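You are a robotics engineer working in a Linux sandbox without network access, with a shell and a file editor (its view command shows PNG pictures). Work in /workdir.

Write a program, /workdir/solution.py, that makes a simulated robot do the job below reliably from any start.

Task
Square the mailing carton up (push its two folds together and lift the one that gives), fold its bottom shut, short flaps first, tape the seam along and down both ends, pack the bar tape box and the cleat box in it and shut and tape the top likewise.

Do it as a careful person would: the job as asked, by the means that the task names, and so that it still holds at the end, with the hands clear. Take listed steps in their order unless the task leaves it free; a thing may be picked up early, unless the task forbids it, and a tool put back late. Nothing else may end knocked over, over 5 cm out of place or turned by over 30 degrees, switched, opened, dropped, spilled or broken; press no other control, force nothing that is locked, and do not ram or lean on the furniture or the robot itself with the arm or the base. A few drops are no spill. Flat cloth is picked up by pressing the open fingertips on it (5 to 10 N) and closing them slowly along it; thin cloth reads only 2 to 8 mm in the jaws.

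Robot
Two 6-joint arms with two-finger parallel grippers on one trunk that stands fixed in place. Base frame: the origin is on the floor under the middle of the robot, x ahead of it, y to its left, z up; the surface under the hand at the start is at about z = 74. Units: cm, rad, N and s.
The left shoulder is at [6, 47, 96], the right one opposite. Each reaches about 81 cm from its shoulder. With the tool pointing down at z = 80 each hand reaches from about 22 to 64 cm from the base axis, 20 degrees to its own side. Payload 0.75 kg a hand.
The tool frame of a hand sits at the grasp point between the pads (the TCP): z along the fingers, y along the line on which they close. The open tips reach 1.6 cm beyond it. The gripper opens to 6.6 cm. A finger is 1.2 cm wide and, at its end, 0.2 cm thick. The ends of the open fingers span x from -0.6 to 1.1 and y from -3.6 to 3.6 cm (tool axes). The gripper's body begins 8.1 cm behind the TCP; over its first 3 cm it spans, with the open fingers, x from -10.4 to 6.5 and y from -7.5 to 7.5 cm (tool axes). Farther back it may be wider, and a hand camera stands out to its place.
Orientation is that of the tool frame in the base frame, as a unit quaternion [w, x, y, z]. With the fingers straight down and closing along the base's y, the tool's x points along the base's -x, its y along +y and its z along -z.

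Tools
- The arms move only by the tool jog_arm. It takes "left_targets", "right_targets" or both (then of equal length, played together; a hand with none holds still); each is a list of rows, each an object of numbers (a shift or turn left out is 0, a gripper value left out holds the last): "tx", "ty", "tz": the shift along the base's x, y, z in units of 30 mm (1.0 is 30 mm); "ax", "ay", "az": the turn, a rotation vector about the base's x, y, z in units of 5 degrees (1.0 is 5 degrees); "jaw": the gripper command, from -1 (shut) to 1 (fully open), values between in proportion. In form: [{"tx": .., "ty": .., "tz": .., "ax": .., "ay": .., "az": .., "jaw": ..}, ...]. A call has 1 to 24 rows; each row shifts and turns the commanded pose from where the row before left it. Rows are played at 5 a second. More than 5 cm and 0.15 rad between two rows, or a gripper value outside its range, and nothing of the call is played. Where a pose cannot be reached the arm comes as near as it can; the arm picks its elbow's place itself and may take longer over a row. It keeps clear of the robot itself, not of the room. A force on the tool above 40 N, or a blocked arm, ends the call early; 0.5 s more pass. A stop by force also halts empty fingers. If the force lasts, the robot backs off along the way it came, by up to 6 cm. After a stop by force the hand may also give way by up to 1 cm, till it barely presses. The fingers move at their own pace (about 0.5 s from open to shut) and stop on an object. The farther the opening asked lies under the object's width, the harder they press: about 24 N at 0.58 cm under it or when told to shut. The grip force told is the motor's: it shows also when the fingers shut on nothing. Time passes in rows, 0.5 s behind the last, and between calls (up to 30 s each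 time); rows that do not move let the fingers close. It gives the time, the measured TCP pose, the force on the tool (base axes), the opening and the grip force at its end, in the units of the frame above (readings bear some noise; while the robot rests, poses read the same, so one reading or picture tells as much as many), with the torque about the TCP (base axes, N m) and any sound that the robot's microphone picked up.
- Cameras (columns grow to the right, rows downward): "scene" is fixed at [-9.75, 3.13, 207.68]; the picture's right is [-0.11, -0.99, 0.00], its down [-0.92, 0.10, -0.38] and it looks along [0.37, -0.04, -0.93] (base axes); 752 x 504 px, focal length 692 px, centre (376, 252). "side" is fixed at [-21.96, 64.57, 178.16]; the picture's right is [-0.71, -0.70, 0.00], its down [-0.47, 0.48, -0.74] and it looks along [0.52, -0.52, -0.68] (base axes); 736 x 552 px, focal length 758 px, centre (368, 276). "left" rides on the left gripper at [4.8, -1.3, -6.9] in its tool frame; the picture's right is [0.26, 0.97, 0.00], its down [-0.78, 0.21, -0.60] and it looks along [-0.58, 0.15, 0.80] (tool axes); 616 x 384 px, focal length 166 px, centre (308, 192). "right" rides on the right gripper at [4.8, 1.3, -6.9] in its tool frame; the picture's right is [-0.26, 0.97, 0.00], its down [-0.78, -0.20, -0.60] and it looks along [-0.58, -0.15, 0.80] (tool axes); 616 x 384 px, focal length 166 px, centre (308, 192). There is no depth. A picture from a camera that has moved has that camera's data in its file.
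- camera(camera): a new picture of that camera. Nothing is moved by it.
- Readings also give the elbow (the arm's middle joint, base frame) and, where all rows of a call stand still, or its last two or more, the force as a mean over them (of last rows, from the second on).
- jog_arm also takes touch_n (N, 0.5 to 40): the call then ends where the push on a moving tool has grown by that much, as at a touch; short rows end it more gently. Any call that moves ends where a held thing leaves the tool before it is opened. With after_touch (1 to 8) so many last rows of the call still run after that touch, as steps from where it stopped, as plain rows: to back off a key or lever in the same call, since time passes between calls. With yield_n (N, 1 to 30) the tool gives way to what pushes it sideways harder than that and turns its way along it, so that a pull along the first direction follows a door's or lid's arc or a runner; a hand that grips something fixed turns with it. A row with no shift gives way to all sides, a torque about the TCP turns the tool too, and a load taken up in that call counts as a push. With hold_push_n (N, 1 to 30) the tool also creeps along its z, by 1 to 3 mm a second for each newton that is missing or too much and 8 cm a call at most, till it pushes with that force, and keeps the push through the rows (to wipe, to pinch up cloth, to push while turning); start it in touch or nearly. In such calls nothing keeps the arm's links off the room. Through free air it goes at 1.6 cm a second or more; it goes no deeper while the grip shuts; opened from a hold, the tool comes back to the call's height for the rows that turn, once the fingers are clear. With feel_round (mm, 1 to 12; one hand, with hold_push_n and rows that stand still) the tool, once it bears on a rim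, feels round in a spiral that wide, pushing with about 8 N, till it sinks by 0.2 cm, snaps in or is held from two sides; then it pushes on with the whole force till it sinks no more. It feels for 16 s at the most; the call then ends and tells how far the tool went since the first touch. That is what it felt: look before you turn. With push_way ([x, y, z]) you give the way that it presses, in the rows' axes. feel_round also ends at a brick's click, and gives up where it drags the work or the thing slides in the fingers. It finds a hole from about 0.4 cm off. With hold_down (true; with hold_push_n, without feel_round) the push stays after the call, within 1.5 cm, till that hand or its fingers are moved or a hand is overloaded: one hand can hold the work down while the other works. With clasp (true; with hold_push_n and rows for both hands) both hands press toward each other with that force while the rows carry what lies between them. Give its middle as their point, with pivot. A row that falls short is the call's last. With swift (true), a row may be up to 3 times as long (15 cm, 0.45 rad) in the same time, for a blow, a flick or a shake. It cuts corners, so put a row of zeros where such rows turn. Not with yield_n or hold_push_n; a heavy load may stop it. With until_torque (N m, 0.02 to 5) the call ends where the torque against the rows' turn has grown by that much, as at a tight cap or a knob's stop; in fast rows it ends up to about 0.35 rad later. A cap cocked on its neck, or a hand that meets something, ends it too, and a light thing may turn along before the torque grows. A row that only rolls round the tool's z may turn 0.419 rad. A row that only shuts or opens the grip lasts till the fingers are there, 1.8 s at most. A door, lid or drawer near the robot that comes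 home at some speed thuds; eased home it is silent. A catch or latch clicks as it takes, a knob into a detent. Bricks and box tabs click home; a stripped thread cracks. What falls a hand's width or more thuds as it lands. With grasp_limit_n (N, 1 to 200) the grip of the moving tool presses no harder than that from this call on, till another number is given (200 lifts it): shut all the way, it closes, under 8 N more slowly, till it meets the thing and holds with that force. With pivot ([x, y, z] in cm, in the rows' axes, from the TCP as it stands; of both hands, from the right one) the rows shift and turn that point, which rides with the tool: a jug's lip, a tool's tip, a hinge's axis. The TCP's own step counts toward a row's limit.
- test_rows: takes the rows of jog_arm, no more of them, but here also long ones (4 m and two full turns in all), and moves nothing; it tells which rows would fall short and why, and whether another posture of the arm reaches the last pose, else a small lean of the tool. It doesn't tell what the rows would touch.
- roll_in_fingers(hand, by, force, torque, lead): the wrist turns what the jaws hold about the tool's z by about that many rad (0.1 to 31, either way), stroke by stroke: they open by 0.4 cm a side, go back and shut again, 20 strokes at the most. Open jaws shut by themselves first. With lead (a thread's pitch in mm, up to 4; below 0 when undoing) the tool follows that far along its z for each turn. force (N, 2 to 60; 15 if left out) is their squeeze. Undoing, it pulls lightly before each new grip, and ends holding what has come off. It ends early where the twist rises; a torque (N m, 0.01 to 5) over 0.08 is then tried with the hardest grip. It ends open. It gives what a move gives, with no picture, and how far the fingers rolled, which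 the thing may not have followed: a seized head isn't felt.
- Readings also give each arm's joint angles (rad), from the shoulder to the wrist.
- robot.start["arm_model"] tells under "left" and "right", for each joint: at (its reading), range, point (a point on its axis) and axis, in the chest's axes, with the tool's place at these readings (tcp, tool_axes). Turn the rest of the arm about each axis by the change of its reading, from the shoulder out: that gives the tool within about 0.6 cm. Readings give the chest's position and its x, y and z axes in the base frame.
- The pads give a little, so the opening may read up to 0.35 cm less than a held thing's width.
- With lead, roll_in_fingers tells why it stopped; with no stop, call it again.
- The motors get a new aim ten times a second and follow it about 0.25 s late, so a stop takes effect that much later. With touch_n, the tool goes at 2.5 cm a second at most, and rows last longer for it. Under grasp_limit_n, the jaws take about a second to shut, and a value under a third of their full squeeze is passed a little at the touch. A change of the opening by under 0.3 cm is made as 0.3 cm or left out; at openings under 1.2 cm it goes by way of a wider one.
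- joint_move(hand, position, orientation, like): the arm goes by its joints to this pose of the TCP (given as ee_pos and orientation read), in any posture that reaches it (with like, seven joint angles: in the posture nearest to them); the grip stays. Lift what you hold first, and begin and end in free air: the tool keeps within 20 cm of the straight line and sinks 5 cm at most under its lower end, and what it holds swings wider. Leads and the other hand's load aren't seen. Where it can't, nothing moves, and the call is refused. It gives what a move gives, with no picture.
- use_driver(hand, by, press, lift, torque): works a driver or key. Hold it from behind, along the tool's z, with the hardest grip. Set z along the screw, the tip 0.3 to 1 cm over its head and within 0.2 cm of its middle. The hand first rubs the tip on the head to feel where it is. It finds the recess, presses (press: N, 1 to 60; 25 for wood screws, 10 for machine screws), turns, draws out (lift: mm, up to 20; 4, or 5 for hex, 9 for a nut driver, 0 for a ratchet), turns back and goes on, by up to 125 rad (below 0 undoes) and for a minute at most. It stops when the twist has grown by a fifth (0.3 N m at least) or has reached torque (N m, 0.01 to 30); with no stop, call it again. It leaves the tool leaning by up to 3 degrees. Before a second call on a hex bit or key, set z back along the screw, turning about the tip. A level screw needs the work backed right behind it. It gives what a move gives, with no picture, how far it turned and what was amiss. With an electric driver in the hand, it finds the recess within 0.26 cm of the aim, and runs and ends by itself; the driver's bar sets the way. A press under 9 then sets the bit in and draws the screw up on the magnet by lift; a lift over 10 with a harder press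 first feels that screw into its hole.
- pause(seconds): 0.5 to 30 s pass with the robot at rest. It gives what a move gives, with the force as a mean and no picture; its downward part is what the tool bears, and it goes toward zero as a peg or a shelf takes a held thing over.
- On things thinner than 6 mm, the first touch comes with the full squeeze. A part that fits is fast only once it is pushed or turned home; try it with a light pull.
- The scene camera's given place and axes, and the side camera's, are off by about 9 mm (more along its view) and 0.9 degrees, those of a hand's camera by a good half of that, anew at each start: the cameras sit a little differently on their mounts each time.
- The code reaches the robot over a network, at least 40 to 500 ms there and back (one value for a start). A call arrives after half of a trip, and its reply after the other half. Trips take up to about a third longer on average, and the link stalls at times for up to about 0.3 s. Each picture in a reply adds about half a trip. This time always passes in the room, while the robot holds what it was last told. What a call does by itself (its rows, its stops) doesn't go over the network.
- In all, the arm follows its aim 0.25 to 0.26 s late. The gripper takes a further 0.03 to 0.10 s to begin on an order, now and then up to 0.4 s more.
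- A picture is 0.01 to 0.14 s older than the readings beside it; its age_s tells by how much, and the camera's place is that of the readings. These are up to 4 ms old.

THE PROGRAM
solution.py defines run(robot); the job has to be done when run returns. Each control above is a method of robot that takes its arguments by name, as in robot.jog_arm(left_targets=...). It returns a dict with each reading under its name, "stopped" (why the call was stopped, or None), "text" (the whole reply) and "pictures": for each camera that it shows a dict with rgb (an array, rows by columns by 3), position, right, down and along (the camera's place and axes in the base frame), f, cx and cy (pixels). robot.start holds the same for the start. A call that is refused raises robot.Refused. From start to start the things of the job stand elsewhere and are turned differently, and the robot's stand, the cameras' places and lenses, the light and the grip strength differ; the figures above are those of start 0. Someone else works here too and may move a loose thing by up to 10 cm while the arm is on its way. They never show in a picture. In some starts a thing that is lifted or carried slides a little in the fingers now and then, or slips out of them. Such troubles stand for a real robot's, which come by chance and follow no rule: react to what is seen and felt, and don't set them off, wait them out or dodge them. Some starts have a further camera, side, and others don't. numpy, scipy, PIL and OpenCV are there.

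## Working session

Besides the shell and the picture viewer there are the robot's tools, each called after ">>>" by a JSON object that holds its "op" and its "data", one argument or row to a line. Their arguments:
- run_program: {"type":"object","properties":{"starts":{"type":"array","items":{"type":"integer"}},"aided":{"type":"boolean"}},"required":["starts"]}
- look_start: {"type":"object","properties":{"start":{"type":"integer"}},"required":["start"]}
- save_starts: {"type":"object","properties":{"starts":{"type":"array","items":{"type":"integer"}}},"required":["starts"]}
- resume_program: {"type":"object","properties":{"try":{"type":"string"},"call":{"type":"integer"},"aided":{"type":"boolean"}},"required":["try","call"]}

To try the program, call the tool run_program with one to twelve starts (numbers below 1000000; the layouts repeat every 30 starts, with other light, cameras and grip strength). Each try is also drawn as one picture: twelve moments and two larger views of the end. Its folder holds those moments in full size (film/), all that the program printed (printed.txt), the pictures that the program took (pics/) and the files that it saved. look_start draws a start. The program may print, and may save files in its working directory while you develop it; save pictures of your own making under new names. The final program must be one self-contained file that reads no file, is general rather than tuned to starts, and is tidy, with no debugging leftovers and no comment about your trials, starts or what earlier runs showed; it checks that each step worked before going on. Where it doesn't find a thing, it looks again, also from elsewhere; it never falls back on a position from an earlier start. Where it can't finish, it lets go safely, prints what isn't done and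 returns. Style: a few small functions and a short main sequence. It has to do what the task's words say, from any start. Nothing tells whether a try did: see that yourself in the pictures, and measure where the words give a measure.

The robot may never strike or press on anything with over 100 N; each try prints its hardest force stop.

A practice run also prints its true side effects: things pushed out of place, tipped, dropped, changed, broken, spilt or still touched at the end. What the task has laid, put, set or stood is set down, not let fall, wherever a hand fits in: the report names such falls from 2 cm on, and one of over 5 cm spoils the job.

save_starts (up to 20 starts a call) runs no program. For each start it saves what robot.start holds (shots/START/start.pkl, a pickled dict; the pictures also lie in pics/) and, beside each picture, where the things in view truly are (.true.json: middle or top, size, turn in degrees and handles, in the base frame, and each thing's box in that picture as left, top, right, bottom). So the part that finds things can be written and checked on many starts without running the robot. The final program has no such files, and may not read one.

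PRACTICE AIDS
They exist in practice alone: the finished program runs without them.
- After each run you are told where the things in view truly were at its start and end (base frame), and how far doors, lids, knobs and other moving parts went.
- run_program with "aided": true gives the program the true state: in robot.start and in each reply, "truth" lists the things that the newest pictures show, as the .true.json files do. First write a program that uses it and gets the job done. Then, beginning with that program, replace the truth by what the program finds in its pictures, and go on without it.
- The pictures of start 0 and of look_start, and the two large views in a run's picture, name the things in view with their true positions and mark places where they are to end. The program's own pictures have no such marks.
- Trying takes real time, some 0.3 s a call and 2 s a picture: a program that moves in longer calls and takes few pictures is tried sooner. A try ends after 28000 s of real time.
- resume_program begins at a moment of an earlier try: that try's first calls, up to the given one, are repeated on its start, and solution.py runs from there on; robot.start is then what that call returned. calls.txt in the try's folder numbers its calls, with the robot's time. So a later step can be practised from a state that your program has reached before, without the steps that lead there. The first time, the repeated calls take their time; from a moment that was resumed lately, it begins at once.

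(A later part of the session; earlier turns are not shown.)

```bash
cd /workdir && cat src/a_base.py && cat src/c_job.py
```

```text
"""Squares a flat mailing carton up, tapes its bottom, packs two boxes and tapes its top.

Units are cm, N and degrees, in the robot's base frame. In a carton's own frame x runs
along the seam, y across it and z up from the table.
"""
from contextlib import suppress
from typing import NamedTuple

import cv2
import numpy as np
from scipy.optimize import minimize
from scipy.spatial.transform import Rotation

TABLE = 74.0
LENGTH, WIDTH, DEPTH, BOARD = 20.0, 14.0, 10.1, 0.35
LONG_FLAP, SHORT_FLAP = 7.0, 6.6
RIM = {"bottom": 17.15, "top": 10.35}       # height of the walls' upper edge with that end up
BOXES = {"bar tape box": (11.0, 5.2, 5.0), "cleat box": (9.5, 4.8, 3.0)}
ROLLER = np.array([14.15, -5.05, 0.0])      # in the gun's frame: x to the nose, z across it
HANDLE = np.array([-5.5, -1.73, 0.0])
GUN_WEIGHT = 4.5
GUN_MIDDLE = 2.9                            # height of that frame while the gun lies
OPEN, SHUT, FINGERTIP = 6.6, 0.0, 1.6
SIDES = {"left": 1, "right": -1}
X, Y, Z = np.eye(3)


class Trouble(Exception):
    """A step did not go as it should."""


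class Slipped(Trouble):
    """Something left the fingers."""


def require(condition, complaint):
    if not condition:
        raise Trouble(complaint)


# ---------------------------------------------------------------- geometry

def vec(*numbers):
    return np.array(numbers, float)


def sin(degrees):
    return np.sin(np.radians(degrees))


def cos(degrees):
    return np.cos(np.radians(degrees))


def wrap(angle, period=360):
    return (angle + period / 2) % period - period / 2


def exp(rotation_vector):
    return Rotation.from_rotvec(rotation_vector).as_matrix()


def log(rotation):
    return Rotation.from_matrix(rotation).as_rotvec()


def turn(axis, degrees):
    return exp(axis * np.radians(degrees))


def pointing(heading, tilt, roll=0):
    """Tool axes whose fingers lean from straight down by tilt towards the heading."""
    return turn(Z, heading) @ turn(Y, -tilt) @ np.diag([-1.0, 1.0, -1.0]) @ turn(Z, roll)


class Spot(NamedTuple):
    """Where a thing stands on the table."""
    x: float
    y: float
    yaw: float

    def at(self, x=0.0, y=0.0, z=0.0):
        return vec(self.x, self.y, TABLE) + self.way(x, y, z)

    def way(self, x=0.0, y=0.0, z=0.0):
        return turn(Z, self.yaw) @ vec(x, y, z)

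    def moved(self, x=0.0, y=0.0):
        return Spot(*self.at(x, y)[:2], self.yaw)

    def towards(self, other, share):
        return Spot(*(vec(*self) + share * (vec(*other) - vec(*self))))

    def near(self, other, distance, angle):
        return np.hypot(self.x - other.x, self.y - other.y) < distance and abs(wrap(self.yaw - other.yaw)) < angle


class Aim(NamedTuple):
    """A tool pose, with the jaws' opening and the force that the hand is to put on the work."""
    p: np.ndarray
    R: np.ndarray
    jaws: float = None
    push: np.ndarray = np.zeros(3)

    def by(self, shift):
        return self._replace(p=self.p + shift)


def tips(point, R, jaws=None, push=np.zeros(3), x=0.0, y=0.0):
    """The aim that brings the fingers' end, or a place x, y on it, to the point."""
    return Aim(point - R @ vec(x, y, FINGERTIP), R, jaws, push)


# ---------------------------------------------------------------- moving

class Arm:
    """One arm's kinematics, and the lead that its soft, sticking joints need."""
    JOINTS = [0, 1, 3, 4, 5, 6]
    STIFFNESS = vec(68, 200, 300, 26, 75, 22) * 100      # N cm / rad
    STICTION = vec(4.5, 9.5, 6.5, 3, 1.5, 1.5) / 1000     # rad

    def __init__(self, model, chest):
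        self.rest, self.limits, points, axes = (np.array(model[key], float)[self.JOINTS]
                                                for key in ("at", "range", "point", "axis"))
        self.points = points + chest
        self.axes = axes / np.linalg.norm(axes, axis=1, keepdims=True)
        self.tool = vec(*model["tcp"]) + chest
        self.load = 0.0
        self.tool_axes = Rotation.from_matrix(np.transpose(model["tool_axes"])).as_matrix()

    def forward(self, q):
        """Tool position, tool axes and Jacobian at the joint angles q."""
        R, shift, points, axes = np.eye(3), np.zeros(3), [], []
        for point, axis, joint in zip(self.points, self.axes, exp(self.axes * (q - self.rest)[:, None])):
            points.append(R @ point + shift)
            axes.append(R @ axis)
            shift, R = shift + R @ (point - joint @ point), R @ joint
        p = R @ self.tool + shift
        return p, R @ self.tool_axes, np.vstack([np.cross(axes, p - points).T, np.transpose(axes)])

    def inverse(self, aim, q):
        """Joint angles for the aim, sought from q on, and how far they leave the tool off it."""
        weights = vec(1, 1, 1, 20, 20, 20)
        for _ in range(50):
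            p, R, J = self.forward(q)
            error, J = weights * np.r_[aim.p - p, log(aim.R @ R.T)], weights[:, None] * J
            if np.linalg.norm(error) < 0.02:
                break
            step = np.linalg.solve(J.T @ J + np.eye(6), J.T @ error)
            q = np.clip(q + step * min(1, 0.3 / np.abs(step).max()), *self.limits.T)
        return q, np.linalg.norm(error)

    def posture(self, aim, q):
        """The joint angles for the aim with the wrist bent the usual way."""
        found = []
        for wrist in [q[3:]] + [(twist, 1.2, roll) for twist in (-1, 1) for roll in (-2, 0, 2)]:
            goal, error = self.inverse(aim, np.r_[q[:3], wrist])
            if error < 0.1 and goal[4] > 0:
                if np.abs(goal - q).max() < 0.7:
                    return goal
                found.append(goal)
        require(found, "a place is out of the arm's reach")
        return min(found, key=lambda g: np.abs(g - q).sum())

    def stretch(self, aim):
        """The distance from the shoulder to the wrist at this aim."""
        return np.linalg.norm(aim.p - 20 * aim.R[:, 2] - self.points[1])

    def lead(self, aim, q, slip):
        """How far the command has to be ahead of the tool, as a shift and a rotation vector."""
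        J = self.forward(q)[2]
        return J @ (self.STICTION * slip + J[:3].T @ (aim.push + self.load * Z) / self.STIFFNESS)

    def reset(self):
        """Takes note that the command has been set to the measured pose."""
        self.aim = self.command = self.pose
        self.slip, self.bias = np.zeros(6), np.zeros(6)

    def anchor(self):
        """Makes the measured pose the aim, so that the next move makes up for what it is off."""
        self.aim = self.aim._replace(p=self.pose.p, R=self.pose.R, jaws=None)
        gap = np.r_[self.command.p - self.aim.p, log(self.command.R @ self.aim.R.T)]
        self.bias = gap - self.lead(self.aim, self.q, self.slip)

    def rows(self, aims):
        """One row of jog_arm for each aim, each with the state that it leaves."""
        q, slip, last = self.inverse(self.aim, self.q)[0], self.slip, self.command
        for aim in aims:
            goal, error = self.inverse(aim, q)
            require(error < 1.5, "a way is out of the arm's reach")
            q, slip = goal, np.clip(slip + (goal - q) / 0.002, -1, 1)
            lead = self.lead(aim, q, slip) + self.bias
            command = Aim(aim.p + lead[:3], exp(lead[3:]) @ aim.R)
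            numbers = np.r_[(command.p - last.p) / 3, np.degrees(log(command.R @ last.R.T)) / 5]
            row = dict(zip(("tx", "ty", "tz", "ax", "ay", "az"), numbers.tolist()))
            if aim.jaws is not None:
                row["jaw"] = float(2 * aim.jaws / OPEN - 1)
            last = command
            yield row, (aim, command, slip)


def between(start, goal, share):
    return Aim(start.p + share * (goal.p - start.p), exp(share * log(goal.R @ start.R.T)) @ start.R,
               goal.jaws, start.push + share * (goal.push - start.push))


def rows_needed(start, goal, step, swing):
    shift = np.linalg.norm(goal.p - start.p) / step + np.linalg.norm(goal.push - start.push) / 3
    return int(max(1, shift + 0.99, np.linalg.norm(log(goal.R @ start.R.T)) / np.radians(swing) + 0.99))


def listed(aims):
    return aims if isinstance(aims, list) else [aims]


class Rig:
    """Both arms, moved along straight lines between aims."""

    def __init__(self, robot):
        self.robot = robot
        chest = vec(*robot.start["chest position"])
        self.arms = {hand: Arm(robot.start["arm_model"][hand], chest) for hand in SIDES}
        self.left, self.right = self.arms["left"], self.arms["right"]
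        self.read(robot.start)
        for arm in self.arms.values():
            arm.reset()

    def read(self, reply):
        for hand, arm in self.arms.items():
            w, x, y, z = reply[hand + "_orientation"]
            arm.pose = Aim(vec(*reply[hand + "_ee_pos"]), Rotation.from_quat([x, y, z, w]).as_matrix())
            arm.q = vec(*reply[hand + "_joint angles"])[Arm.JOINTS]
            arm.torque = vec(*reply[hand + "_wrist_torque"])
            arm.opening = reply[hand + "_grip_width"]

    def wait(self, seconds):
        self.read(self.robot.pause(seconds=seconds))

    def move(self, step=3.0, swing=6.0, rest=0, limit=None, **ways):
        """Takes the named hands through their aims together, by at most step and swing a row."""
        ways = {hand: [self.arms[hand].aim] + listed(aims) for hand, aims in ways.items()}
        paths = {hand: [] for hand in ways}
        for i in range(1, max(map(len, ways.values()))):
            legs = {hand: (way + way[-1:] * i)[i - 1:i + 1] for hand, way in ways.items()}
            count = max(rows_needed(*leg, step, swing) for leg in legs.values())
            for hand, leg in legs.items():
                paths[hand] += [between(*leg, (k + 1) / count) for k in range(count)]
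        plans = {hand: list(self.arms[hand].rows(path + path[-1:] * rest)) for hand, path in paths.items()}
        options = {} if limit is None else {"grasp_limit_n": limit}
        while all(plans.values()):
            self.play({hand: plan[:24] for hand, plan in plans.items()}, options)
            plans = {hand: plan[24:] for hand, plan in plans.items()}

    def play(self, plans, options):
        targets = {hand + "_targets": [row for row, _ in plan] for hand, plan in plans.items()}
        try:
            reply = self.robot.jog_arm(**targets, **options)
        except self.robot.Refused as refusal:
            raise Trouble(f"a move was refused: {refusal}")
        self.read(reply)
        for hand, plan in plans.items():
            arm = self.arms[hand]
            arm.aim, arm.command, arm.slip = plan[-1][1]
        if reply["stopped"]:
            for arm in self.arms.values():
                arm.reset()
            raise (Slipped if "left the tool" in reply["stopped"] else Trouble)(reply["stopped"])

    def fly(self, step=3.5, swing=6.5, **ways):
        """A move through free air, in which the wrists turn the way round that their joints allow."""
        paths = {hand: [] for hand in ways}
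        for hand, aims in ways.items():
            arm = self.arms[hand]
            last, q = arm.aim, arm.q
            for aim in listed(aims):
                goal = arm.posture(aim, q)
                for share in (0.25, 0.5, 0.75):
                    point = between(last, aim, share)
                    if np.abs(goal - q).max() > 0.7:
                        point = point._replace(R=arm.forward(q + share * (goal - q))[1])
                    paths[hand].append(point)
                paths[hand].append(aim)
                last, q = aim, goal
        self.move(step, swing, **paths)
        for hand in ways:
            self.arms[hand].anchor()

    def shift(self, hand, by, step=2.0):
        self.move(step, **{hand: self.arms[hand].aim.by(by)._replace(jaws=None, push=np.zeros(3))})

    def touch(self, hand, way, reach):
        """Feels forward in short steps till the tool lags behind its aim, and tells where it then is."""
        arm = self.arms[hand]
        self.shift(hand, 0.4 * way)
        arm.anchor()
        for _ in range(int(reach / 0.3)):
            self.shift(hand, 0.3 * way)
            if (arm.aim.p - arm.pose.p) @ way > 0.45:
                return arm.pose.p
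        raise Trouble("the hand finds nothing where it feels")

    def grip(self, hand, jaws, limit=200):
        self.move(rest=4, limit=limit, **{hand: self.arms[hand].aim._replace(jaws=jaws)})
        return self.arms[hand].opening

    def stand_back(self, hands=tuple(SIDES)):
        """Takes the hands up and aside, out of the scene camera's view of the work."""
        ways = {}
        for hand in hands:
            aim, side = self.arms[hand].aim, SIDES[hand]
            ways[hand] = [Aim(aim.p + vec(0, 3 * side, np.clip(102 - aim.p[2], 0, 14)), aim.R),
                          Aim(vec(30, 40 * side, 103), pointing(-25 * side, 10))]
        self.fly(**ways)


# ---------------------------------------------------------------- the job

def both(aims):
    """Ways for the two hands from a function of the hand's side, +1 or -1."""
    return {hand: aims(side) for hand, side in SIDES.items()}


def gun_raised(gun, angle):
    """The right hand's aim on the gun's handle, raised by the angle while the nose stays on the table."""
    point = gun.at(*HANDLE[:2], GUN_MIDDLE + 1.1) + gun.way(20 * (1 - cos(angle)), 0, 20 * sin(angle))
    return Aim(point, pointing(gun.yaw + 180, -0.45 * angle))


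class Job:
    def __init__(self, robot):
        self.rig = Rig(robot)
        self.eye = Eye(robot)
        self.boxes = {}
        self.carton = self.gun = self.gun_home = self.front = None

    # ---- getting ready

    def survey(self):
        self.rig.fly(**both(lambda side: Aim(vec(12, 20 * side, 104), pointing(-78 * side, 0), OPEN)))
        self.front, self.carton, self.gun, self.boxes = self.eye.survey()
        for marks in (((36, 2, 89), (48, -22, 89)), ((48, 0, 89), (36, -20, 89))):
            self.rig.fly(**both(lambda side: tips(vec(*marks[side < 0]), pointing(-85 * side, 80, -90 * side), SHUT)))
            self.eye.tips()
        self.gun_home = self.gun
        self.flat_place = Spot(max(44.5, self.front + 16), -9, -90)
        self.short_place = Spot(40, -6, 90)
        self.long_place = Spot(max(38.5, self.front + 8.5), -16.5, 178)

    def box_grasp(self, name, least_tilt, ahead):
        """The most upright grasp across the box that the left arm reaches with ease."""
        box = self.boxes[name] = self.boxes[name]._replace(yaw=wrap(self.boxes[name].yaw + 45, 180) - 45)
        for tilt in range(least_tilt, 55, 5):
            grasp = tips(box.at(ahead, 0, BOXES[name][2] - 1.4), pointing(box.yaw, tilt))
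            if self.rig.left.stretch(grasp) < 57:
                break
        return grasp

    def take_box(self, name, least_tilt=0, ahead=0.0):
        """Lifts a box with the left hand; gives the hand's aim for it as a function of where it is to be."""
        rig = self.rig
        for hover in (11, 5):
            grasp = self.box_grasp(name, least_tilt, ahead)
            rig.fly(left=grasp.by(hover * (Z - grasp.R[:, 2]) / 2)._replace(jaws=OPEN))
< truncated lines 364-447 >
...rig.touch("left", -Z, 3.5)[2]
        wedge_height = (rig.touch("right", -Z, 3.5) - wedge(26, 0).p)[2]
        rig.fly(0.8, left=pin(-13.6, 2))
        for y in (-13.4, -13.2, -13, -12.7, -12.4, -12, -11.6, -11.2):
            aim = pin(y, 0)
            aim.p[2] = rig.left.aim.p[2] + 0.7 * (table + 0.65 - rig.left.pose.p[2])
            rig.move(0.4, left=aim)
        lightly = rig.left.aim
        rig.shift("left", front.way(0, 0.3, -1.2), 0.4)
        require(0.12 < rig.left.pose.p[2] - table < 0.7, "the finger is not on the lower flap")
        rig.move(0.7, right=[wedge(x, z + wedge_height) for x, z in ((26, 0), (22.6, 0), (22.1, 1.2), (21.1, 5.2), (19.4, 8.2))])
        rig.wait(2)
        rig.move(1.0, right=[wedge(21.5, 3.5), wedge(27, 3)])
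        rig.move(0.8, left=[lightly.by(0.3 * Z), lightly.by(front.way(0, -2.5, 0.6))])
        rig.fly(left=[rig.left.aim.by(3 * Z), pin(-13, 14)], right=wedge(28, 10))

    def push_folds(self, front, start, squeeze):
        """Pushes the folds together and lifts the right one, on past square, as the corners spring back."""
        rig = self.rig

        def stop(z, tilt=42, push=0):
            return tips(front.at(-LENGTH / 2 - 1, 0, z), pointing(front.yaw, tilt), OPEN, front.way(push), x=0.6)

        def finger(x, z, push=0):
            return tips(front.at(LENGTH / 2 + x, 0, z), pointing(front.yaw + 180, 12), OPEN, front.way(-push), x=-0.6)

        def fold(angle, push=0, out=0.0):
            return finger(WIDTH * cos(angle) - 0.5 + out, max(1.5, WIDTH * sin(angle) - 3), push)

        rig.fly(left=stop(4), right=fold(start, out=3.5).by(5 * Z))
        rig.move(1.0, left=stop(0), right=fold(start, out=3.5))
        rig.move(0.8, right=[fold(start)] + [fold(angle, 5) for angle in np.linspace(start, max(start, 55), 4)])
        rig.move(0.8, left=[stop(1.3, 54, 3), stop(2.2, 62, 3), stop(2.6, 65, 3)],
                 right=[finger(4, 10.3, 4), finger(2, 11, 4), finger(0.3, 11.3, 4)])
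        rig.move(0.6, right=[finger(-2.7, 10.9, 4), finger(-4, 10, 4), finger(-4.9 - squeeze, 8.6, 4)])
        rig.wait(3)
        rig.move(1.0, right=[finger(-2, 10), finger(3, 11), finger(7, 12), finger(7, 18)])
        rig.shift("left", front.way(-5, 0, 4))

    def bend(self):
        front, angle = self.eye.lying(self.carton)
        if angle < 5:
            self.loosen(front)
        elif angle < 80:
            self.push_folds(front, angle, 0.8)
        self.rig.stand_back()
        self.carton = front

    def square_up(self):
        self.carton, angle = self.eye.lying(self.carton)
        require(abs(angle - 90) < 15, "the carton is not square")

    def stand_up(self):
        """Takes the lying carton by a bottom flap and stands it on its top flaps."""
        rig, lying = self.rig, self.carton
        heading = np.interp(lying.x, (42, 44.5), (34, 24))
        R, point = pointing(heading, 90, -90), lying.at(3, -10.7, WIDTH + 0.4)
        rig.fly(right=[Aim(vec(28, -22, 100), pointing(heading, 55, -90), OPEN), Aim(point - 4.5 * R[:, 2], R)])
        rig.move(1.5, right=Aim(point, R))
        require(rig.grip("right", SHUT) > 0.1, "the flap is not in the hand")
        goal = self.short_place._replace(y=-7.5, yaw=-90)
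        edge, middle = lying.at(0, DEPTH / 2 + LONG_FLAP), lying.at(z=WIDTH / 2 + 0.2)
        path = []
        for angle in range(10, 91, 10):
            late = max(0, angle - 40) / 50
            tip = turn(lying.way(-1), angle)
            spin = turn(Z, late * (goal.yaw - lying.yaw)) @ tip
            centre = lying.towards(goal, angle / 90).at(z=(tip @ (middle - edge))[2] + 2 * late)
            path.append(Aim(centre + spin @ (point - middle), spin @ R))
        rig.move(2.0, right=path)
        rig.shift("right", -2 * Z, 0.7)
        rig.grip("right", 3.3)
        rig.shift("right", 4.5 * Z - 3 * Y)
        rig.stand_back(["right"])
        self.carton = self.eye.standing(goal._replace(yaw=90), "bottom")
        self.swing("bottom", self.short_place)

    # ---- shutting an end

    def swing(self, end, goal):
        """Carries the carton to a place by one of its upright long flaps."""
        rig = self.rig
        for _ in range(3):
            if self.carton.near(goal, 2.5, 7):
                return

            def aim(spot, lift):
                return Aim(spot.at(-4, WIDTH / 2, RIM[end] + 5.5 + lift), pointing(spot.yaw, 10, 180))

            rig.fly(right=aim(self.carton, 5)._replace(jaws=4.5))
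            rig.move(1.5, right=aim(self.carton, 0))
            require(rig.grip("right", SHUT) > 0.1, "the flap is not in the hand")
            rig.move(1.5, right=[aim(self.carton.towards(goal, share), 1.5) for share in np.linspace(0, 1, 7)])
            rig.move(0.7, right=aim(goal, 0))
            rig.grip("right", 3.3)
            rig.shift("right", 5 * Z)
            rig.stand_back(["right"])
            self.carton = self.eye.standing(goal, end)
        raise Trouble("the carton does not come to its place")

    def fold_short_flaps(self, end):
        """Folds both short flaps in at once and pinches them far past level, so that they stay level."""
        rig, carton = self.rig, self.carton

        def way(*points, jaws=OPEN):
            def aims(side):
                R = turn(carton.way(0, 1), 8 * side) @ pointing(carton.yaw - 90, 15)
                return [tips(carton.at(side * (LENGTH / 2 - inward), -2.5, RIM[end] + z), R, jaws)
                        for inward, z in points]
            return both(aims)

        rig.fly(**way((-6, 10)))
        rig.move(1.0, **way((-6, 4.8), (-1.5, 4.6), (0.8, 3), (1, 0), (1, -3.4)))
        with suppress(Slipped):
            rig.move(rest=3, limit=200, **way((0.5, -3.4), jaws=1.7))
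        rig.wait(3)
        rig.move(rest=2, **way((1, -3.4)))
        rig.move(2.0, **way((1, 3), (0, 10)))
        rig.stand_back()
        self.carton = self.eye.standing(carton, end)

    def holding(self, end, x, y, z, push=0):
        """The left hand's aim with its nearer fingertip over the carton."""
        R = pointing(-64, 52)
        return tips(self.carton.at(-x, -y, RIM[end] + 0.25 + z), R, OPEN, -push * Z, y=-3.3 * np.sign(R[0, 1]))

    def fold_long_flaps(self, end):
        """Folds both long flaps in at once and leaves a left finger on them, across the seam."""
        self.swing(end, self.long_place)
        rig, carton = self.rig, self.carton

        def right(x, y, z, push=0):
            return tips(carton.at(-x, y, RIM[end] + 0.25 + z), pointing(carton.yaw - 100, 40), SHUT, -push * Z)

        arc = [(WIDTH / 2 - 5.3 * sin(a) - 0.3 * cos(a), 5.3 * cos(a) - 0.3 * sin(a), a / 15) for a in (20, 40, 60)]
        arc.append((2.8, 0.3, 5))
        rig.fly(left=[self.holding(end, 0.5, 15, 12), self.holding(end, 0.5, 10, 5.3)],
                right=[right(0.5, 11, 12), right(0.5, 10, 5.3)])
        rig.move(1.0, left=[self.holding(end, 0.5, *p) for p in arc], right=[right(0.5, *p) for p in arc])
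        rig.move(1.0, right=right(0.8, 3.5, 0, 12))
        rig.move(1.0, left=[self.holding(end, -3, 1.5, 0.5, 3), self.holding(end, -3.5, -1.7, 0.4),
                            self.holding(end, -3.5, -1.7, 0, 20)])
        rig.move(right=[right(0.8, 5, 3), right(0, 12, 12)])
        rig.stand_back(["right"])
        self.carton = self.eye.shut(carton, end)

    # ---- the tape gun

    def take_gun(self):
        """Lifts the gun by its handle, so that it hangs nose down with the handle's end against the hand."""
        rig = self.rig
        for hover in (12, 5):
            rig.fly(right=gun_raised(self.gun, 0).by(hover * Z)._replace(jaws=OPEN))
            self.gun = self.eye.gun(self.gun)
        rig.move(1.2, right=gun_raised(self.gun, 0))
        require(1.7 < rig.grip("right", SHUT, limit=11) < 2.8, "the gun is not in the hand")
        rig.right.load = GUN_WEIGHT
        raised = gun_raised(self.gun, 45).by(2 * Z)
        seated = raised._replace(R=pointing(self.gun.yaw + 180, -30))
        rig.move(1.5, 4, rest=2, right=[gun_raised(self.gun, angle) for angle in (15, 30, 45)] + [raised, seated])
        rig.grip("right", SHUT)
        rig.shift("right", 8 * Z)

    def put_gun_back(self):
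        rig, home = self.rig, self.gun_home
        rig.fly(2, 4.5, right=gun_raised(home, 45).by(6 * Z))
        rig.move(1.5, 4, right=gun_raised(home, 35))
        rig.right.load = 0.0
        rig.move(1.5, 4, rest=2, limit=11, right=[gun_raised(home, 18), gun_raised(home, 0).by(-0.3 * Z)])
        rig.grip("right", OPEN)
        rig.shift("right", 10 * Z)
        self.gun = self.eye.gun(home)

    def rolling(self, end, x, z, pitch, down=0, inward=0):
        """The right hand's aim with the roller x beyond the carton's middle and z above its lid."""
        along, across = self.carton.way(-1), self.carton.way(0, -1)
        gun = turn(along, GUN_LEAN) @ np.column_stack([cos(pitch) * Z + sin(pitch) * along,
                                                       sin(pitch) * Z - cos(pitch) * along, -across])
        roller, axes = self.held_gun
        R = gun @ axes.T
        return Aim(self.carton.at(-x, -0.07 * down, RIM[end] + 0.25 + z) - R @ roller, R,
                   push=-down * Z - inward * np.sign(x) * along)

    def meet_wall(self, end, x, z, pitch):
        """Moves the roller in from x till the wrist feels it press on the end wall; tells the x aimed at."""
        rig = self.rig
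        rig.move(1.0, 3.0, rest=2, right=self.rolling(end, x, z, pitch))
        free = rig.right.torque
        for x in x - np.sign(x) * np.arange(2.0, 10.0, 0.7):
            rig.move(0.7, rest=1, right=self.rolling(end, x, z, pitch))
            if abs((rig.right.torque - free) @ self.carton.way(0, 1)) > 0.022 * (rig.right.pose.p[2] - TABLE - RIM[end] - z):
                return x
        raise Trouble("the roller does not meet the end wall")

    def roll_lid(self, end, stops):
        """Rolls along the seam, and keeps the pressure by following the lid's height as it is felt."""
        rig, z = self.rig, 1.2
        for x in stops:
            rig.move(1.0, 3.0, rest=1, right=self.rolling(end, x, z, 163, down=12))
            if x > -7:
                z += np.clip(rig.right.pose.p[2] - rig.right.aim.p[2], -1, 1)
        return z - 1.2

    def tape(self, end):
        rig = self.rig

        def roll(*points):
            rig.move(1.0, 3.0, rest=2, right=[self.rolling(end, *point) for point in points])

        self.held_gun = self.eye.held_gun(rig.right.pose)
        rig.fly(2, 4.5, right=[self.rolling(end, 12, 5, 165).by(-18 * Y), self.rolling(end, 12, 4, 165).by(-6 * Y)])
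        self.held_gun = self.eye.held_gun(rig.right.pose)
        roll((14, 2.5, 165))
        x = self.meet_wall(end, 14, -5, 172)
        roll((x, -5, 175, 0, 4))
        roll((x, -1, 175, 0, 4))
        roll((x + 1.5, 2.4, 168), (x - 1.5, 2.4, 165))
        self.roll_lid(end, (x - 1.8, x - 4.5))
        rig.move(1.5, left=[self.holding(end, -3.5, -1.7, 2), self.holding(end, -1, 5, 2),
                            self.holding(end, -1, 5, 0, 20)])
        self.carton = self.eye.shut(self.carton, end)
        lid = self.roll_lid(end, (2, -2, -6, -14))
        roll((-14.5, lid, 145), (-14.5, lid - 1.2, 122))
        x = self.meet_wall(end, -14.5, lid - 1.2, 122)
        roll((x, lid - 1.2, 122, 0, 4))
        roll((x, lid - 4.5, 122, 0, 4))
        roll((-10, lid - 6, 140), (-12, lid - 6, 155))
        roll((-18, -3, 155), (-18, 5, 160))

    def finish_tape(self, end):
        self.put_gun_back()
        self.rig.stand_back()
        self.carton = self.eye.shut(self.carton, end)

    # ---- turning over and packing

    def turn_over(self):
        """Clasps the carton between the hands' fingertips and rolls it over."""
        rig, start = self.rig, Spot(self.carton.x, max(self.carton.y, -15), wrap(self.carton.yaw, 180))
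        aside = start.y - self.carton.y
        goal, middle = Spot(40, -8, 0), (RIM["bottom"] + 0.25) / 2

        def way(*points):
            def aim(side, share, lift, gap, push=0):
                spot = start.towards(goal, share)
                R = turn(Z, spot.yaw) @ turn(X, 3 * side) @ turn(Y, 270 - 180 * share) @ pointing(-90 * side, 90)
                point = spot.at(0, side * (WIDTH / 2 + 0.2 + gap), middle + lift)
                return tips(point, R, 2.0, spot.way(0, -side * push))
            return both(lambda side: [aim(side, *point) for point in points])

        rig.fly(left=way((0, 14, 8), (0, 3, 3))["left"], right=way((0, 14, 8 + aside), (0, 3, 3 + aside))["right"])
        rig.move(0.8, **way((0, 0.4, 1.5), (0, 0.4, 0), (0, 0.4, 0, 7)))
        rig.move(1.5, **way(*[(share, 6, 0, 7) for share in np.linspace(0, 1, 13)]))
        rig.move(0.8, **way((1, 0.2, 0, 7), (1, 0.2, 0), (1, 1, 3)))
        rig.move(**way((1, 14, 8)))
        rig.stand_back()
        self.carton = self.eye.standing(goal._replace(yaw=180), "top")

    def pack_box(self, name, entry, aside, roll):
        """Takes a box in lengthwise, turns it across and sets it down; the hand leans to get near an end."""
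        rig, (length, width, _) = self.rig, BOXES[name]
        lengthwise = self.carton._replace(yaw=self.carton.yaw - 180)
        across = lengthwise._replace(yaw=lengthwise.yaw + 90).moved((WIDTH - length) / 2 - 1)
        inside, place, floor = across.moved(0, entry), across.moved(0, aside), 2 * BOARD + width / 2 * abs(sin(roll))
        holding = self.take_box(name, 25, 3.3)
        rig.fly(left=[rig.left.aim.by(12 * Z), holding(lengthwise, 19.5)])
        rig.move(1.5, left=[holding(lengthwise.towards(across, share), 15) for share in (0, 0.25, 0.5, 0.75, 1)]
                 + [holding(inside, 6), holding(inside, floor + 1.7, roll / 2), holding(place, floor + 1.7, roll)])
        rig.touch("left", -Z, 3)
        rig.grip("left", OPEN)
        rig.move(1.5, left=[holding(place, 4.5, roll), holding(across, 8), holding(across, 19.5)])
        rig.stand_back(["left"])
        self.carton = self.eye.standing(self.carton, "top")

    def pack(self):
        self.swing("top", self.short_place._replace(y=0))
        self.pack_box("cleat box", -2, -4.9, -18)
        self.pack_box("bar tape box", 1.5, 0.5, 0)


GUN_LEAN = 3


def steps(job):
    return [("survey", job.survey), ("clear", job.clear_table), ("lay", job.lay_flat_straight), 
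            ("loosen", job.bend), ("push", job.bend), ("bend", job.bend), ("square", job.square_up), ("stand", job.stand_up),
            ("short1", lambda: job.fold_short_flaps("bottom")), ("long1", lambda: job.fold_long_flaps("bottom")),
            ("gun1", job.take_gun), ("tape1", lambda: job.tape("bottom")), ("back1", lambda: job.finish_tape("bottom")),
            ("over", job.turn_over), ("pack", job.pack),
            ("short2", lambda: job.fold_short_flaps("top")), ("long2", lambda: job.fold_long_flaps("top")),
            ("gun2", job.take_gun), ("tape2", lambda: job.tape("top")), ("back2", lambda: job.finish_tape("top"))]
```

```bash
cd /workdir && sed -n '/def take_box/,/def push_folds/p' src/c_job.py; cat dev/wrap.py; cat dev/prep
```

```text
    def take_box(self, name, least_tilt=0, ahead=0.0):
        """Lifts a box with the left hand; gives the hand's aim for it as a function of where it is to be."""
        rig = self.rig
        for hover in (11, 5):
            grasp = self.box_grasp(name, least_tilt, ahead)
            rig.fly(left=grasp.by(hover * (Z - grasp.R[:, 2]) / 2)._replace(jaws=OPEN))
            self.boxes[name] = self.eye.box(name, self.boxes[name])
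        rig.move(1.5, left=self.box_grasp(name, least_tilt, ahead))
        opening = rig.grip("left", SHUT, limit=12)
        require(abs(opening - BOXES[name][1]) < 0.7, f"the {name} is not in the hand")
        box, grasp = self.boxes[name], rig.left.pose
        offset = (turn(Z, -box.yaw) @ (grasp.p - box.at())) * (1, 0, 1)
        rig.shift("left", 8 * Z - 3 * grasp.R[:, 2] * (1, 1, 0))

        def holding(spot, z, roll=0):
            axes = turn(Z, spot.yaw) @ turn(X, roll)
            return Aim(spot.at(z=z) + axes @ offset, axes @ turn(Z, -box.yaw) @ grasp.R)
        return holding

    def park_box(self, name, place):
        rig = self.rig
        holding = self.take_box(name)
        rig.fly(left=holding(place, 7))
        rig.move(1.5, left=holding(place, 0))
        rig.grip("left", OPEN)
        rig.shift("left", 9 * Z)
        self.boxes[name] = self.eye.box(name, place)

    def clear_table(self):
        self.rig.stand_back()
        for name, place in (("cleat box", Spot(35.5, 27, -90)), ("bar tape box", Spot(52, 27, -90))):
            self.park_box(name, place)
        self.rig.stand_back(["left"])

    # ---- squaring the carton up

    def slide_flat(self, goal):
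        """Shifts the flat carton under the right hand's fingertips."""
        R = pointing(45, 0)
        start, end = (tips(Spot(spot.x, spot.y, self.carton.yaw).at(2.5, 0, 1.0), R, OPEN)
                      for spot in (self.carton, goal))
        self.rig.fly(right=start.by(5 * Z))
        drag = 3 * (end.p - start.p) / np.linalg.norm(end.p - start.p) - 7 * Z
        self.rig.move(1.2, right=[start, start._replace(push=-7 * Z), end._replace(push=drag), end.by(4 * Z)])
        self.rig.stand_back(["right"])

    def turn_flat(self, goal):
        """Turns the flat carton under a fingertip of each hand."""
        angle = np.clip(goal.yaw - self.carton.yaw, -42, 42)

        def aim(side, share, lift=0.0, push=0):
            heading = 90 + angle * (share - 0.5)
            middle = self.carton.towards(goal, share).at(z=1.0 + lift)
            R = turn(Z, angle * (share - 0.5)) @ pointing(-90 * side, 5)
            return tips(middle + 10 * side * vec(cos(heading), sin(heading), 0), R, SHUT, -push * Z)

        self.rig.fly(**both(lambda side: aim(side, 0, 5)))
        self.rig.move(1.0, **both(lambda side: [aim(side, 0)] + [aim(side, s, push=6) for s in (0, 0.33, 0.67, 1)]
                                  + [aim(side, 1, 4)]))
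        self.rig.stand_back()

    def lay_flat_straight(self):
        turning_place = Spot(39, -4, -90)
        for _ in range(8):
            self.carton = self.eye.flat(self.carton)
            if abs(self.carton.yaw + 90) > 7:
                if self.carton.near(turning_place, 3, 180):
                    self.turn_flat(turning_place)
                else:
                    self.slide_flat(turning_place)
            elif not self.carton.near(self.flat_place, 1.5, 180):
                self.slide_flat(self.flat_place)
            else:
                return
        raise Trouble("the flat carton does not come to its place")

    def loosen(self, front):
        """Holds the lower layer down by its longer flap and lifts the right fold off its dead point."""
        rig = self.rig
        pin_axes, wedge_axes = pointing(front.yaw + 90, 48, 90), pointing(front.yaw + 180, 50, 90)

        def pin(y, z):
            return tips(front.at(-3.5, y, z), pin_axes, OPEN, y=-3.5 * np.sign(pin_axes[2, 1]))

        def wedge(x, z):
            return tips(front.at(x, -10.8, z), wedge_axes, OPEN, y=-3.5 * np.sign(wedge_axes[2, 1]))

        rig.fly(left=[pin(-12, 14), pin(-13.6, 3.5)], right=[wedge(26, 14), wedge(26, 3.5)])
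        rig.move(1.0, left=pin(-13.6, 1.8), right=wedge(26, 1.8))
        table = rig.touch("left", -Z, 3.5)[2]
        wedge_height = (rig.touch("right", -Z, 3.5) - wedge(26, 0).p)[2]
        rig.fly(0.8, left=pin(-13.6, 2))
        for y in (-13.4, -13.2, -13, -12.7, -12.4, -12, -11.6, -11.2):
            aim = pin(y, 0)
            aim.p[2] = rig.left.aim.p[2] + 0.7 * (table + 0.65 - rig.left.pose.p[2])
            rig.move(0.4, left=aim)
        lightly = rig.left.aim
        rig.shift("left", front.way(0, 0.3, -1.2), 0.4)
        require(0.12 < rig.left.pose.p[2] - table < 0.7, "the finger is not on the lower flap")
        rig.move(0.7, right=[wedge(x, z + wedge_height) for x, z in ((26, 0), (22.6, 0), (22.1, 1.2), (21.1, 5.2), (19.4, 8.2))])
        rig.wait(2)
        rig.move(1.0, right=[wedge(21.5, 3.5), wedge(27, 3)])
        rig.move(0.8, left=[lightly.by(0.3 * Z), lightly.by(front.way(0, -2.5, 0.6))])
        rig.fly(left=[rig.left.aim.by(3 * Z), pin(-13, 14)], right=wedge(28, 10))

    def push_folds(self, front, start, squeeze):
"development wrapper: logging, checkpoints, truth"
import sys,pickle,traceback,os,cv2,numpy as np,core,time
from core import *
np.set_printoptions(precision=2,suppress=True,linewidth=220,floatmode='maxprec')
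A=np.array
class Proxy:
    def __init__(s,rb): s.rb=rb; s.start=rb.start; s.Refused=rb.Refused; s.n=0; s.truth={}; s.last=rb.start; s.note(rb.start); s.fresh=set()
    def note(s,r):
        s.fresh=set()
        for t in r.get('truth') or []: s.truth[t['name']]=t; s.fresh.add(t['name'])
    def call(s,f,**k):
        r=getattr(s.rb,f)(**k); s.n+=1; s.note(r)
        if f!='camera': s.last=r
        else: s.pic=r['pictures'][k['camera']]; s.cam=k['camera']
        for k in r:
            if 'out of reach' in k: print('SHORT',k[:5],r[k][:110])
        if r.get('stopped'): print('STOP',r['stopped'][:120])
        if r.get('sound'): print('SOUND',r['sound'])
        return r
    def jog_arm(s,**k): return s.call('jog_arm',**k)
    def pause(s,**k): return s.call('pause',**k)
    def camera(s,**k): return s.call('camera',**k)
    def T(s,n): return s.truth.get(n) or s.truth.get('mailing carton '+n)
def state(P):
    c=P.T('mailing carton'); t=''
    for e in('bottom','top'): t+=' '+e[0]+':'+','.join('%.0f'%P.T(f'{w} {e} flap')['now'] if P.T(f'{w} {e} flap') else '?' for w in('left','right','front','back'))
    return f"box {c['centre']} yaw {c['yaw']:.0f} tilt {c['tilt']} wall {(P.T('left wall') or {}).get('now')}{t}" if c else ''
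def gun_frame(P,R):
    g=P.T('red tape gun'); c=A(g['centre']); d=c-g['handles'][0]; d/=np.linalg.norm(d); n=np.cross(d,-R[:,1]); n/=np.linalg.norm(n); e=np.cross(n,d); a=np.arctan2(1.73,9.37)
    G=np.column_stack([d*np.cos(a)-e*np.sin(a),d*np.sin(a)+e*np.cos(a),n]); return c+G@ROLLER,G
class Truth:
    "what Eye tells, from the true state"
    def __init__(s,P): s.P=P
    def cams(s,m,a):
        return [c for c in {'box':['left'],'gun':['right'],'held_gun':['side','left','right','scene'],'tips':['side','scene'],'survey':['side','scene']}.get(m,['scene']) if c in s.P.start['pictures'] or c!='side']
    def tips(s): return None
    def spot(s,n): t=s.P.T(n); return Spot(*t['centre'][:2],t['yaw'])
    def survey(s): return FRONT.get(int(os.getcwd().split('start')[-1])%30 if 'start' in os.getcwd() else 0,22),s.flat(None),s.gun(None),{n:s.spot(n) for n in BOXES}
    def box(s,n,guess): return s.spot(n)
    def gun(s,guess):
        if not s.P.T('red tape gun'):
            import glob,json
            n=int(os.getcwd().split('start')[-1])%30
            for f in glob.glob(f'/workdir/shots/{n}/pics/*.true.json'):
                for t in json.load(open(f))['things']:
                    if t['name']=='red tape gun': return Spot(*t['centre'][:2],t['yaw'])
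            return Spot(45,-55,15)
        return s.spot('red tape gun')
    def flat(s,guess): return s.spot('mailing carton').moved(7)
    def lying(s,guess): return s.spot('mailing carton'),next(abs(k-s.P.T(w+' wall')['now']) for w,k in(('left',0),('right',0),('back',180)) if f'mailing carton {w} wall' in s.P.fresh)
    def standing(s,guess,end):
        f=s.P.T('mailing carton'); c=(A(f['centre'])+s.P.T('back wall')['centre'])/2 if {'mailing carton','mailing carton back wall'}<=s.P.fresh else s.P.T('inside')['top']
        return Spot(c[0],c[1],guess.yaw+wrap(s.P.T('inside')['yaw']-guess.yaw,180))
    shut=standing
    def held_gun(s,pose):
        r,G=gun_frame(s.P,pose.R); t=pose.R.T@G[:,0]
        print('   held: roller',pose.R.T@(r-pose.p),'beta %.0f play %.0f'%(np.degrees(np.arctan2(t[0],t[2])),np.degrees(np.arcsin(t[1]))))
        return pose.R.T@(r-pose.p),pose.R.T@G
FRONT={0: 25.75, 1: 30.5, 2: 25.25, 3: 23.125, 4: 24.75, 5: 27.4375, 6: 26.75, 7: 23.75, 8: 21.0, 9: 26.5, 10: 30.75, 11: 30.0, 12: 6.6875, 13: 30.0, 14: 16.5, 15: 21.0, 16: 28.25, 17: 25.25, 18: 28.5, 19: 31.25, 20: 31.5, 21: 16.5, 22: 23.0, 23: 26.0, 24: 24.0, 25: 29.75, 26: 24.25, 27: 26.5, 28: 24.75, 29: 29.5}
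def save_pic(P,name,extra=None):
    d=dict(P.pic); cv2.imwrite(name+'.png',d.pop('rgb')[...,::-1])
    pickle.dump(dict(cam=d,name=P.cam,truth={k:P.truth[k] for k in P.fresh},**(extra or {})),open(name+'.pk','wb'))
class Spy:
    def __init__(s,P,job,mode): s.P,s.job,s.mode,s.real=P,job,mode,job.eye; s.true=Truth(P)
    def __getattr__(s,m):
        def f(*a):
            for c in s.true.cams(m,a):
                s.P.camera(camera=c); save_pic(s.P,'%03d_%s'%(s.P.n,m+('_'+c if m in('held_gun','tips','survey') else '')),dict(args=a,poses={h:tuple(x.pose[:2]) for h,x in s.job.rig.arms.items()}))
            v=getattr(s.true,m)(*a)
            if m not in('held_gun','tips'): print('  see',s.P.n,m,rnd(v),state(s.P) if m not in('box','gun') else '')
            return v
        return f
def rnd(v):
    if isinstance(v,dict): return {k:rnd(x) for k,x in v.items()}
    if isinstance(v,(tuple,list)): return tuple(rnd(x) for x in v)
    return round(float(v),1) if np.isscalar(v) and not isinstance(v,str) else v
def inspect(P,job,end):
    c=job.carton; rig=job.rig; z=RIM[end]
    try:
        for name,a in (('near',Aim(c.at(17,3,z+2),pointing(50,25,-45))),('far',Aim(c.at(-20,4,z+1),pointing(190,-30)))):
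            rig.fly(right=[Aim(c.at(0,14,z+9),pointing(70,30)),a.by(7*Z),a]); P.camera(camera='right'); save_pic(P,'i_'+end+'_'+name,dict(carton=c,pose=tuple(rig.right.pose[:2]))); rig.shift('right',7*Z)
        rig.stand_back(['right'])
    except Trouble as e: print('inspect',e)
def run(robot,cfg):
    sys.stdout=open('log.txt','w',buffering=1); P=Proxy(robot); job=Job(P); t0=time.time()
    if 'from' in cfg:
        ck=pickle.load(open(cfg['from'],'rb')); P.n=ck['n']; P.truth=ck['truth']; job.__dict__.update(ck['job']); job.eye.__dict__.update(ck.get('eye',{}))
        if 'call' in cfg: P.n=int(cfg['call'])
        else:
            for h,a in job.rig.arms.items(): a.__dict__.update(ck['arms'][h])
        cfg['step']=cfg.get('at',cfg['step'])
    eye=job.eye; job.eye=Spy(P,job,cfg.get('eye','truth')); watch=cfg.get('watch','').split(','); move=Rig.move; cur=['x']
    def logged(s,*a,**k):
        try: move(s,*a,**k)
        finally:
            fr=[f for f in traceback.extract_stack() if f.filename.endswith('core.py') and f.name not in('fly','shift','grip','move','stand_back','roll','run','<lambda>','touch')]
            w=cur[0] in watch or (fr and fr[-1].name in watch); r=P.last; t=''
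            for h in SIDES:
                if h in k:
                    m=s.arms[h]; t+=f" {h[0].upper()} {np.round(m.pose.p,1)} d{np.round(m.pose.p-m.aim.p,1)} F{np.round(r[h+'_force'])} T{m.torque} w{m.opening}"
            line=f"#{P.n} {fr[-1].name if fr else ''}:{fr[-1].lineno if fr else ''}{t}"; open('moves.txt','a').write(line+'\n')
            if w and not any(f.name in('fly','stand_back') for f in traceback.extract_stack()):
                P.camera(camera=cfg.get('cam','scene')); save_pic(P,'w%03d'%P.n); print(line)
                if cur[0].startswith('tape') and s.right.opening<3 and 'right' in k:
                    p,G=gun_frame(P,s.right.pose.R); c=Truth(P).standing(job.carton,0); C=turn(Z,c.yaw+180); x=C.T@G[:,0]; t=s.right.pose.R.T@G[:,0]
                    print('      roller',np.round(C.T@(p-c.at(z=RIM['bottom' if cur[0][-1]=='1' else 'top']+.25)),1),'u %.0f lean %.0f beta %.0f play %.0f'%(180-np.degrees(np.arctan2(x[0],-x[2])),np.degrees(np.arcsin(x[1])),np.degrees(np.arctan2(t[0],t[2])),np.degrees(np.arcsin(t[1]))),rnd(c))
                else: print('     ',state(P),*([(P.T(n)['centre'],P.T(n)['yaw'],P.T(n)['tilt']) for n in BOXES if n in P.fresh] if cur[0] in('pack','short2') else []))
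    def split(s,*a,**k):
        hs=[h for h in SIDES if h in k]; fr=[f.name for f in traceback.extract_stack()]
        if len(hs)==1 and isinstance(k[hs[0]],list) and set(fr)&set(cfg.get('split','').split(',')) and 'fly' not in fr:
            for aim in k[hs[0]]: logged(s,*a,**{**k,hs[0]:aim})
        else: logged(s,*a,**k)
    Rig.move=split
    go='from' not in cfg
    try:
        if "x" in cfg: exec(cfg["x"],globals(),dict(job=job,P=P,rig=job.rig))
        for name,step in steps(job):
            go=go or name==cfg['step']
            if not go: continue
            cur[0]=name
            pickle.dump(dict(n=P.n,truth=P.truth,job={k:v for k,v in job.__dict__.items() if k not in('rig','eye')},eye={k:v for k,v in eye.__dict__.items() if k not in('robot','rig')},arms={h:dict(a.__dict__) for h,a in job.rig.arms.items()}),open(f'ck_{name}.pkl','wb')); open(f'ck_{name}.n','w').write(str(P.n))
            if name==cfg.get('to'): break
            print('==',name,P.n,'t',P.last.get('time_s'),'real %.0f'%(time.time()-t0)); step()
            if name.startswith('back') and cfg.get('inspect')=='both': inspect(P,job,'bottom' if name=='back1' else 'top')
    except Trouble as e:
        print('TROUBLE',cur[0],e,[(f.name,f.lineno) for f in traceback.extract_tb(e.__traceback__)[1:]])
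        P.camera(camera='scene'); save_pic(P,'trouble'); print(state(P))
    except Exception: traceback.print_exc(file=sys.stdout)
    if cfg.get('inspect') in RIM: inspect(P,job,cfg['inspect'])
    print('end',P.n,'real %.0f'%(time.time()-t0))
#!/usr/bin/env python3
"prep [from=TRY:step] [to=step] [watch=a,b] [eye=truth|both|real] [x=...]: sets up the dev solution.py"
import sys,json,os,glob,pickle
os.system('/workdir/dev/build'); cfg=dict(a.split('=',1) for a in sys.argv[1:])
if 'from' in cfg:
    t,s=cfg['from'].split(':'); f=glob.glob(f'/workdir/runs/{t}*/ck_{s}.pkl')[0]; cfg['from']=f; cfg['step']=s
    print('resume',f.split('/')[-2],'call',int(open(f[:-4]+'.n').read()))
open('/workdir/solution.py','w').write(f"import sys; sys.path.insert(0,'/workdir/dev')\nimport wrap\ndef run(robot): wrap.run(robot,{cfg!r})\n")
```

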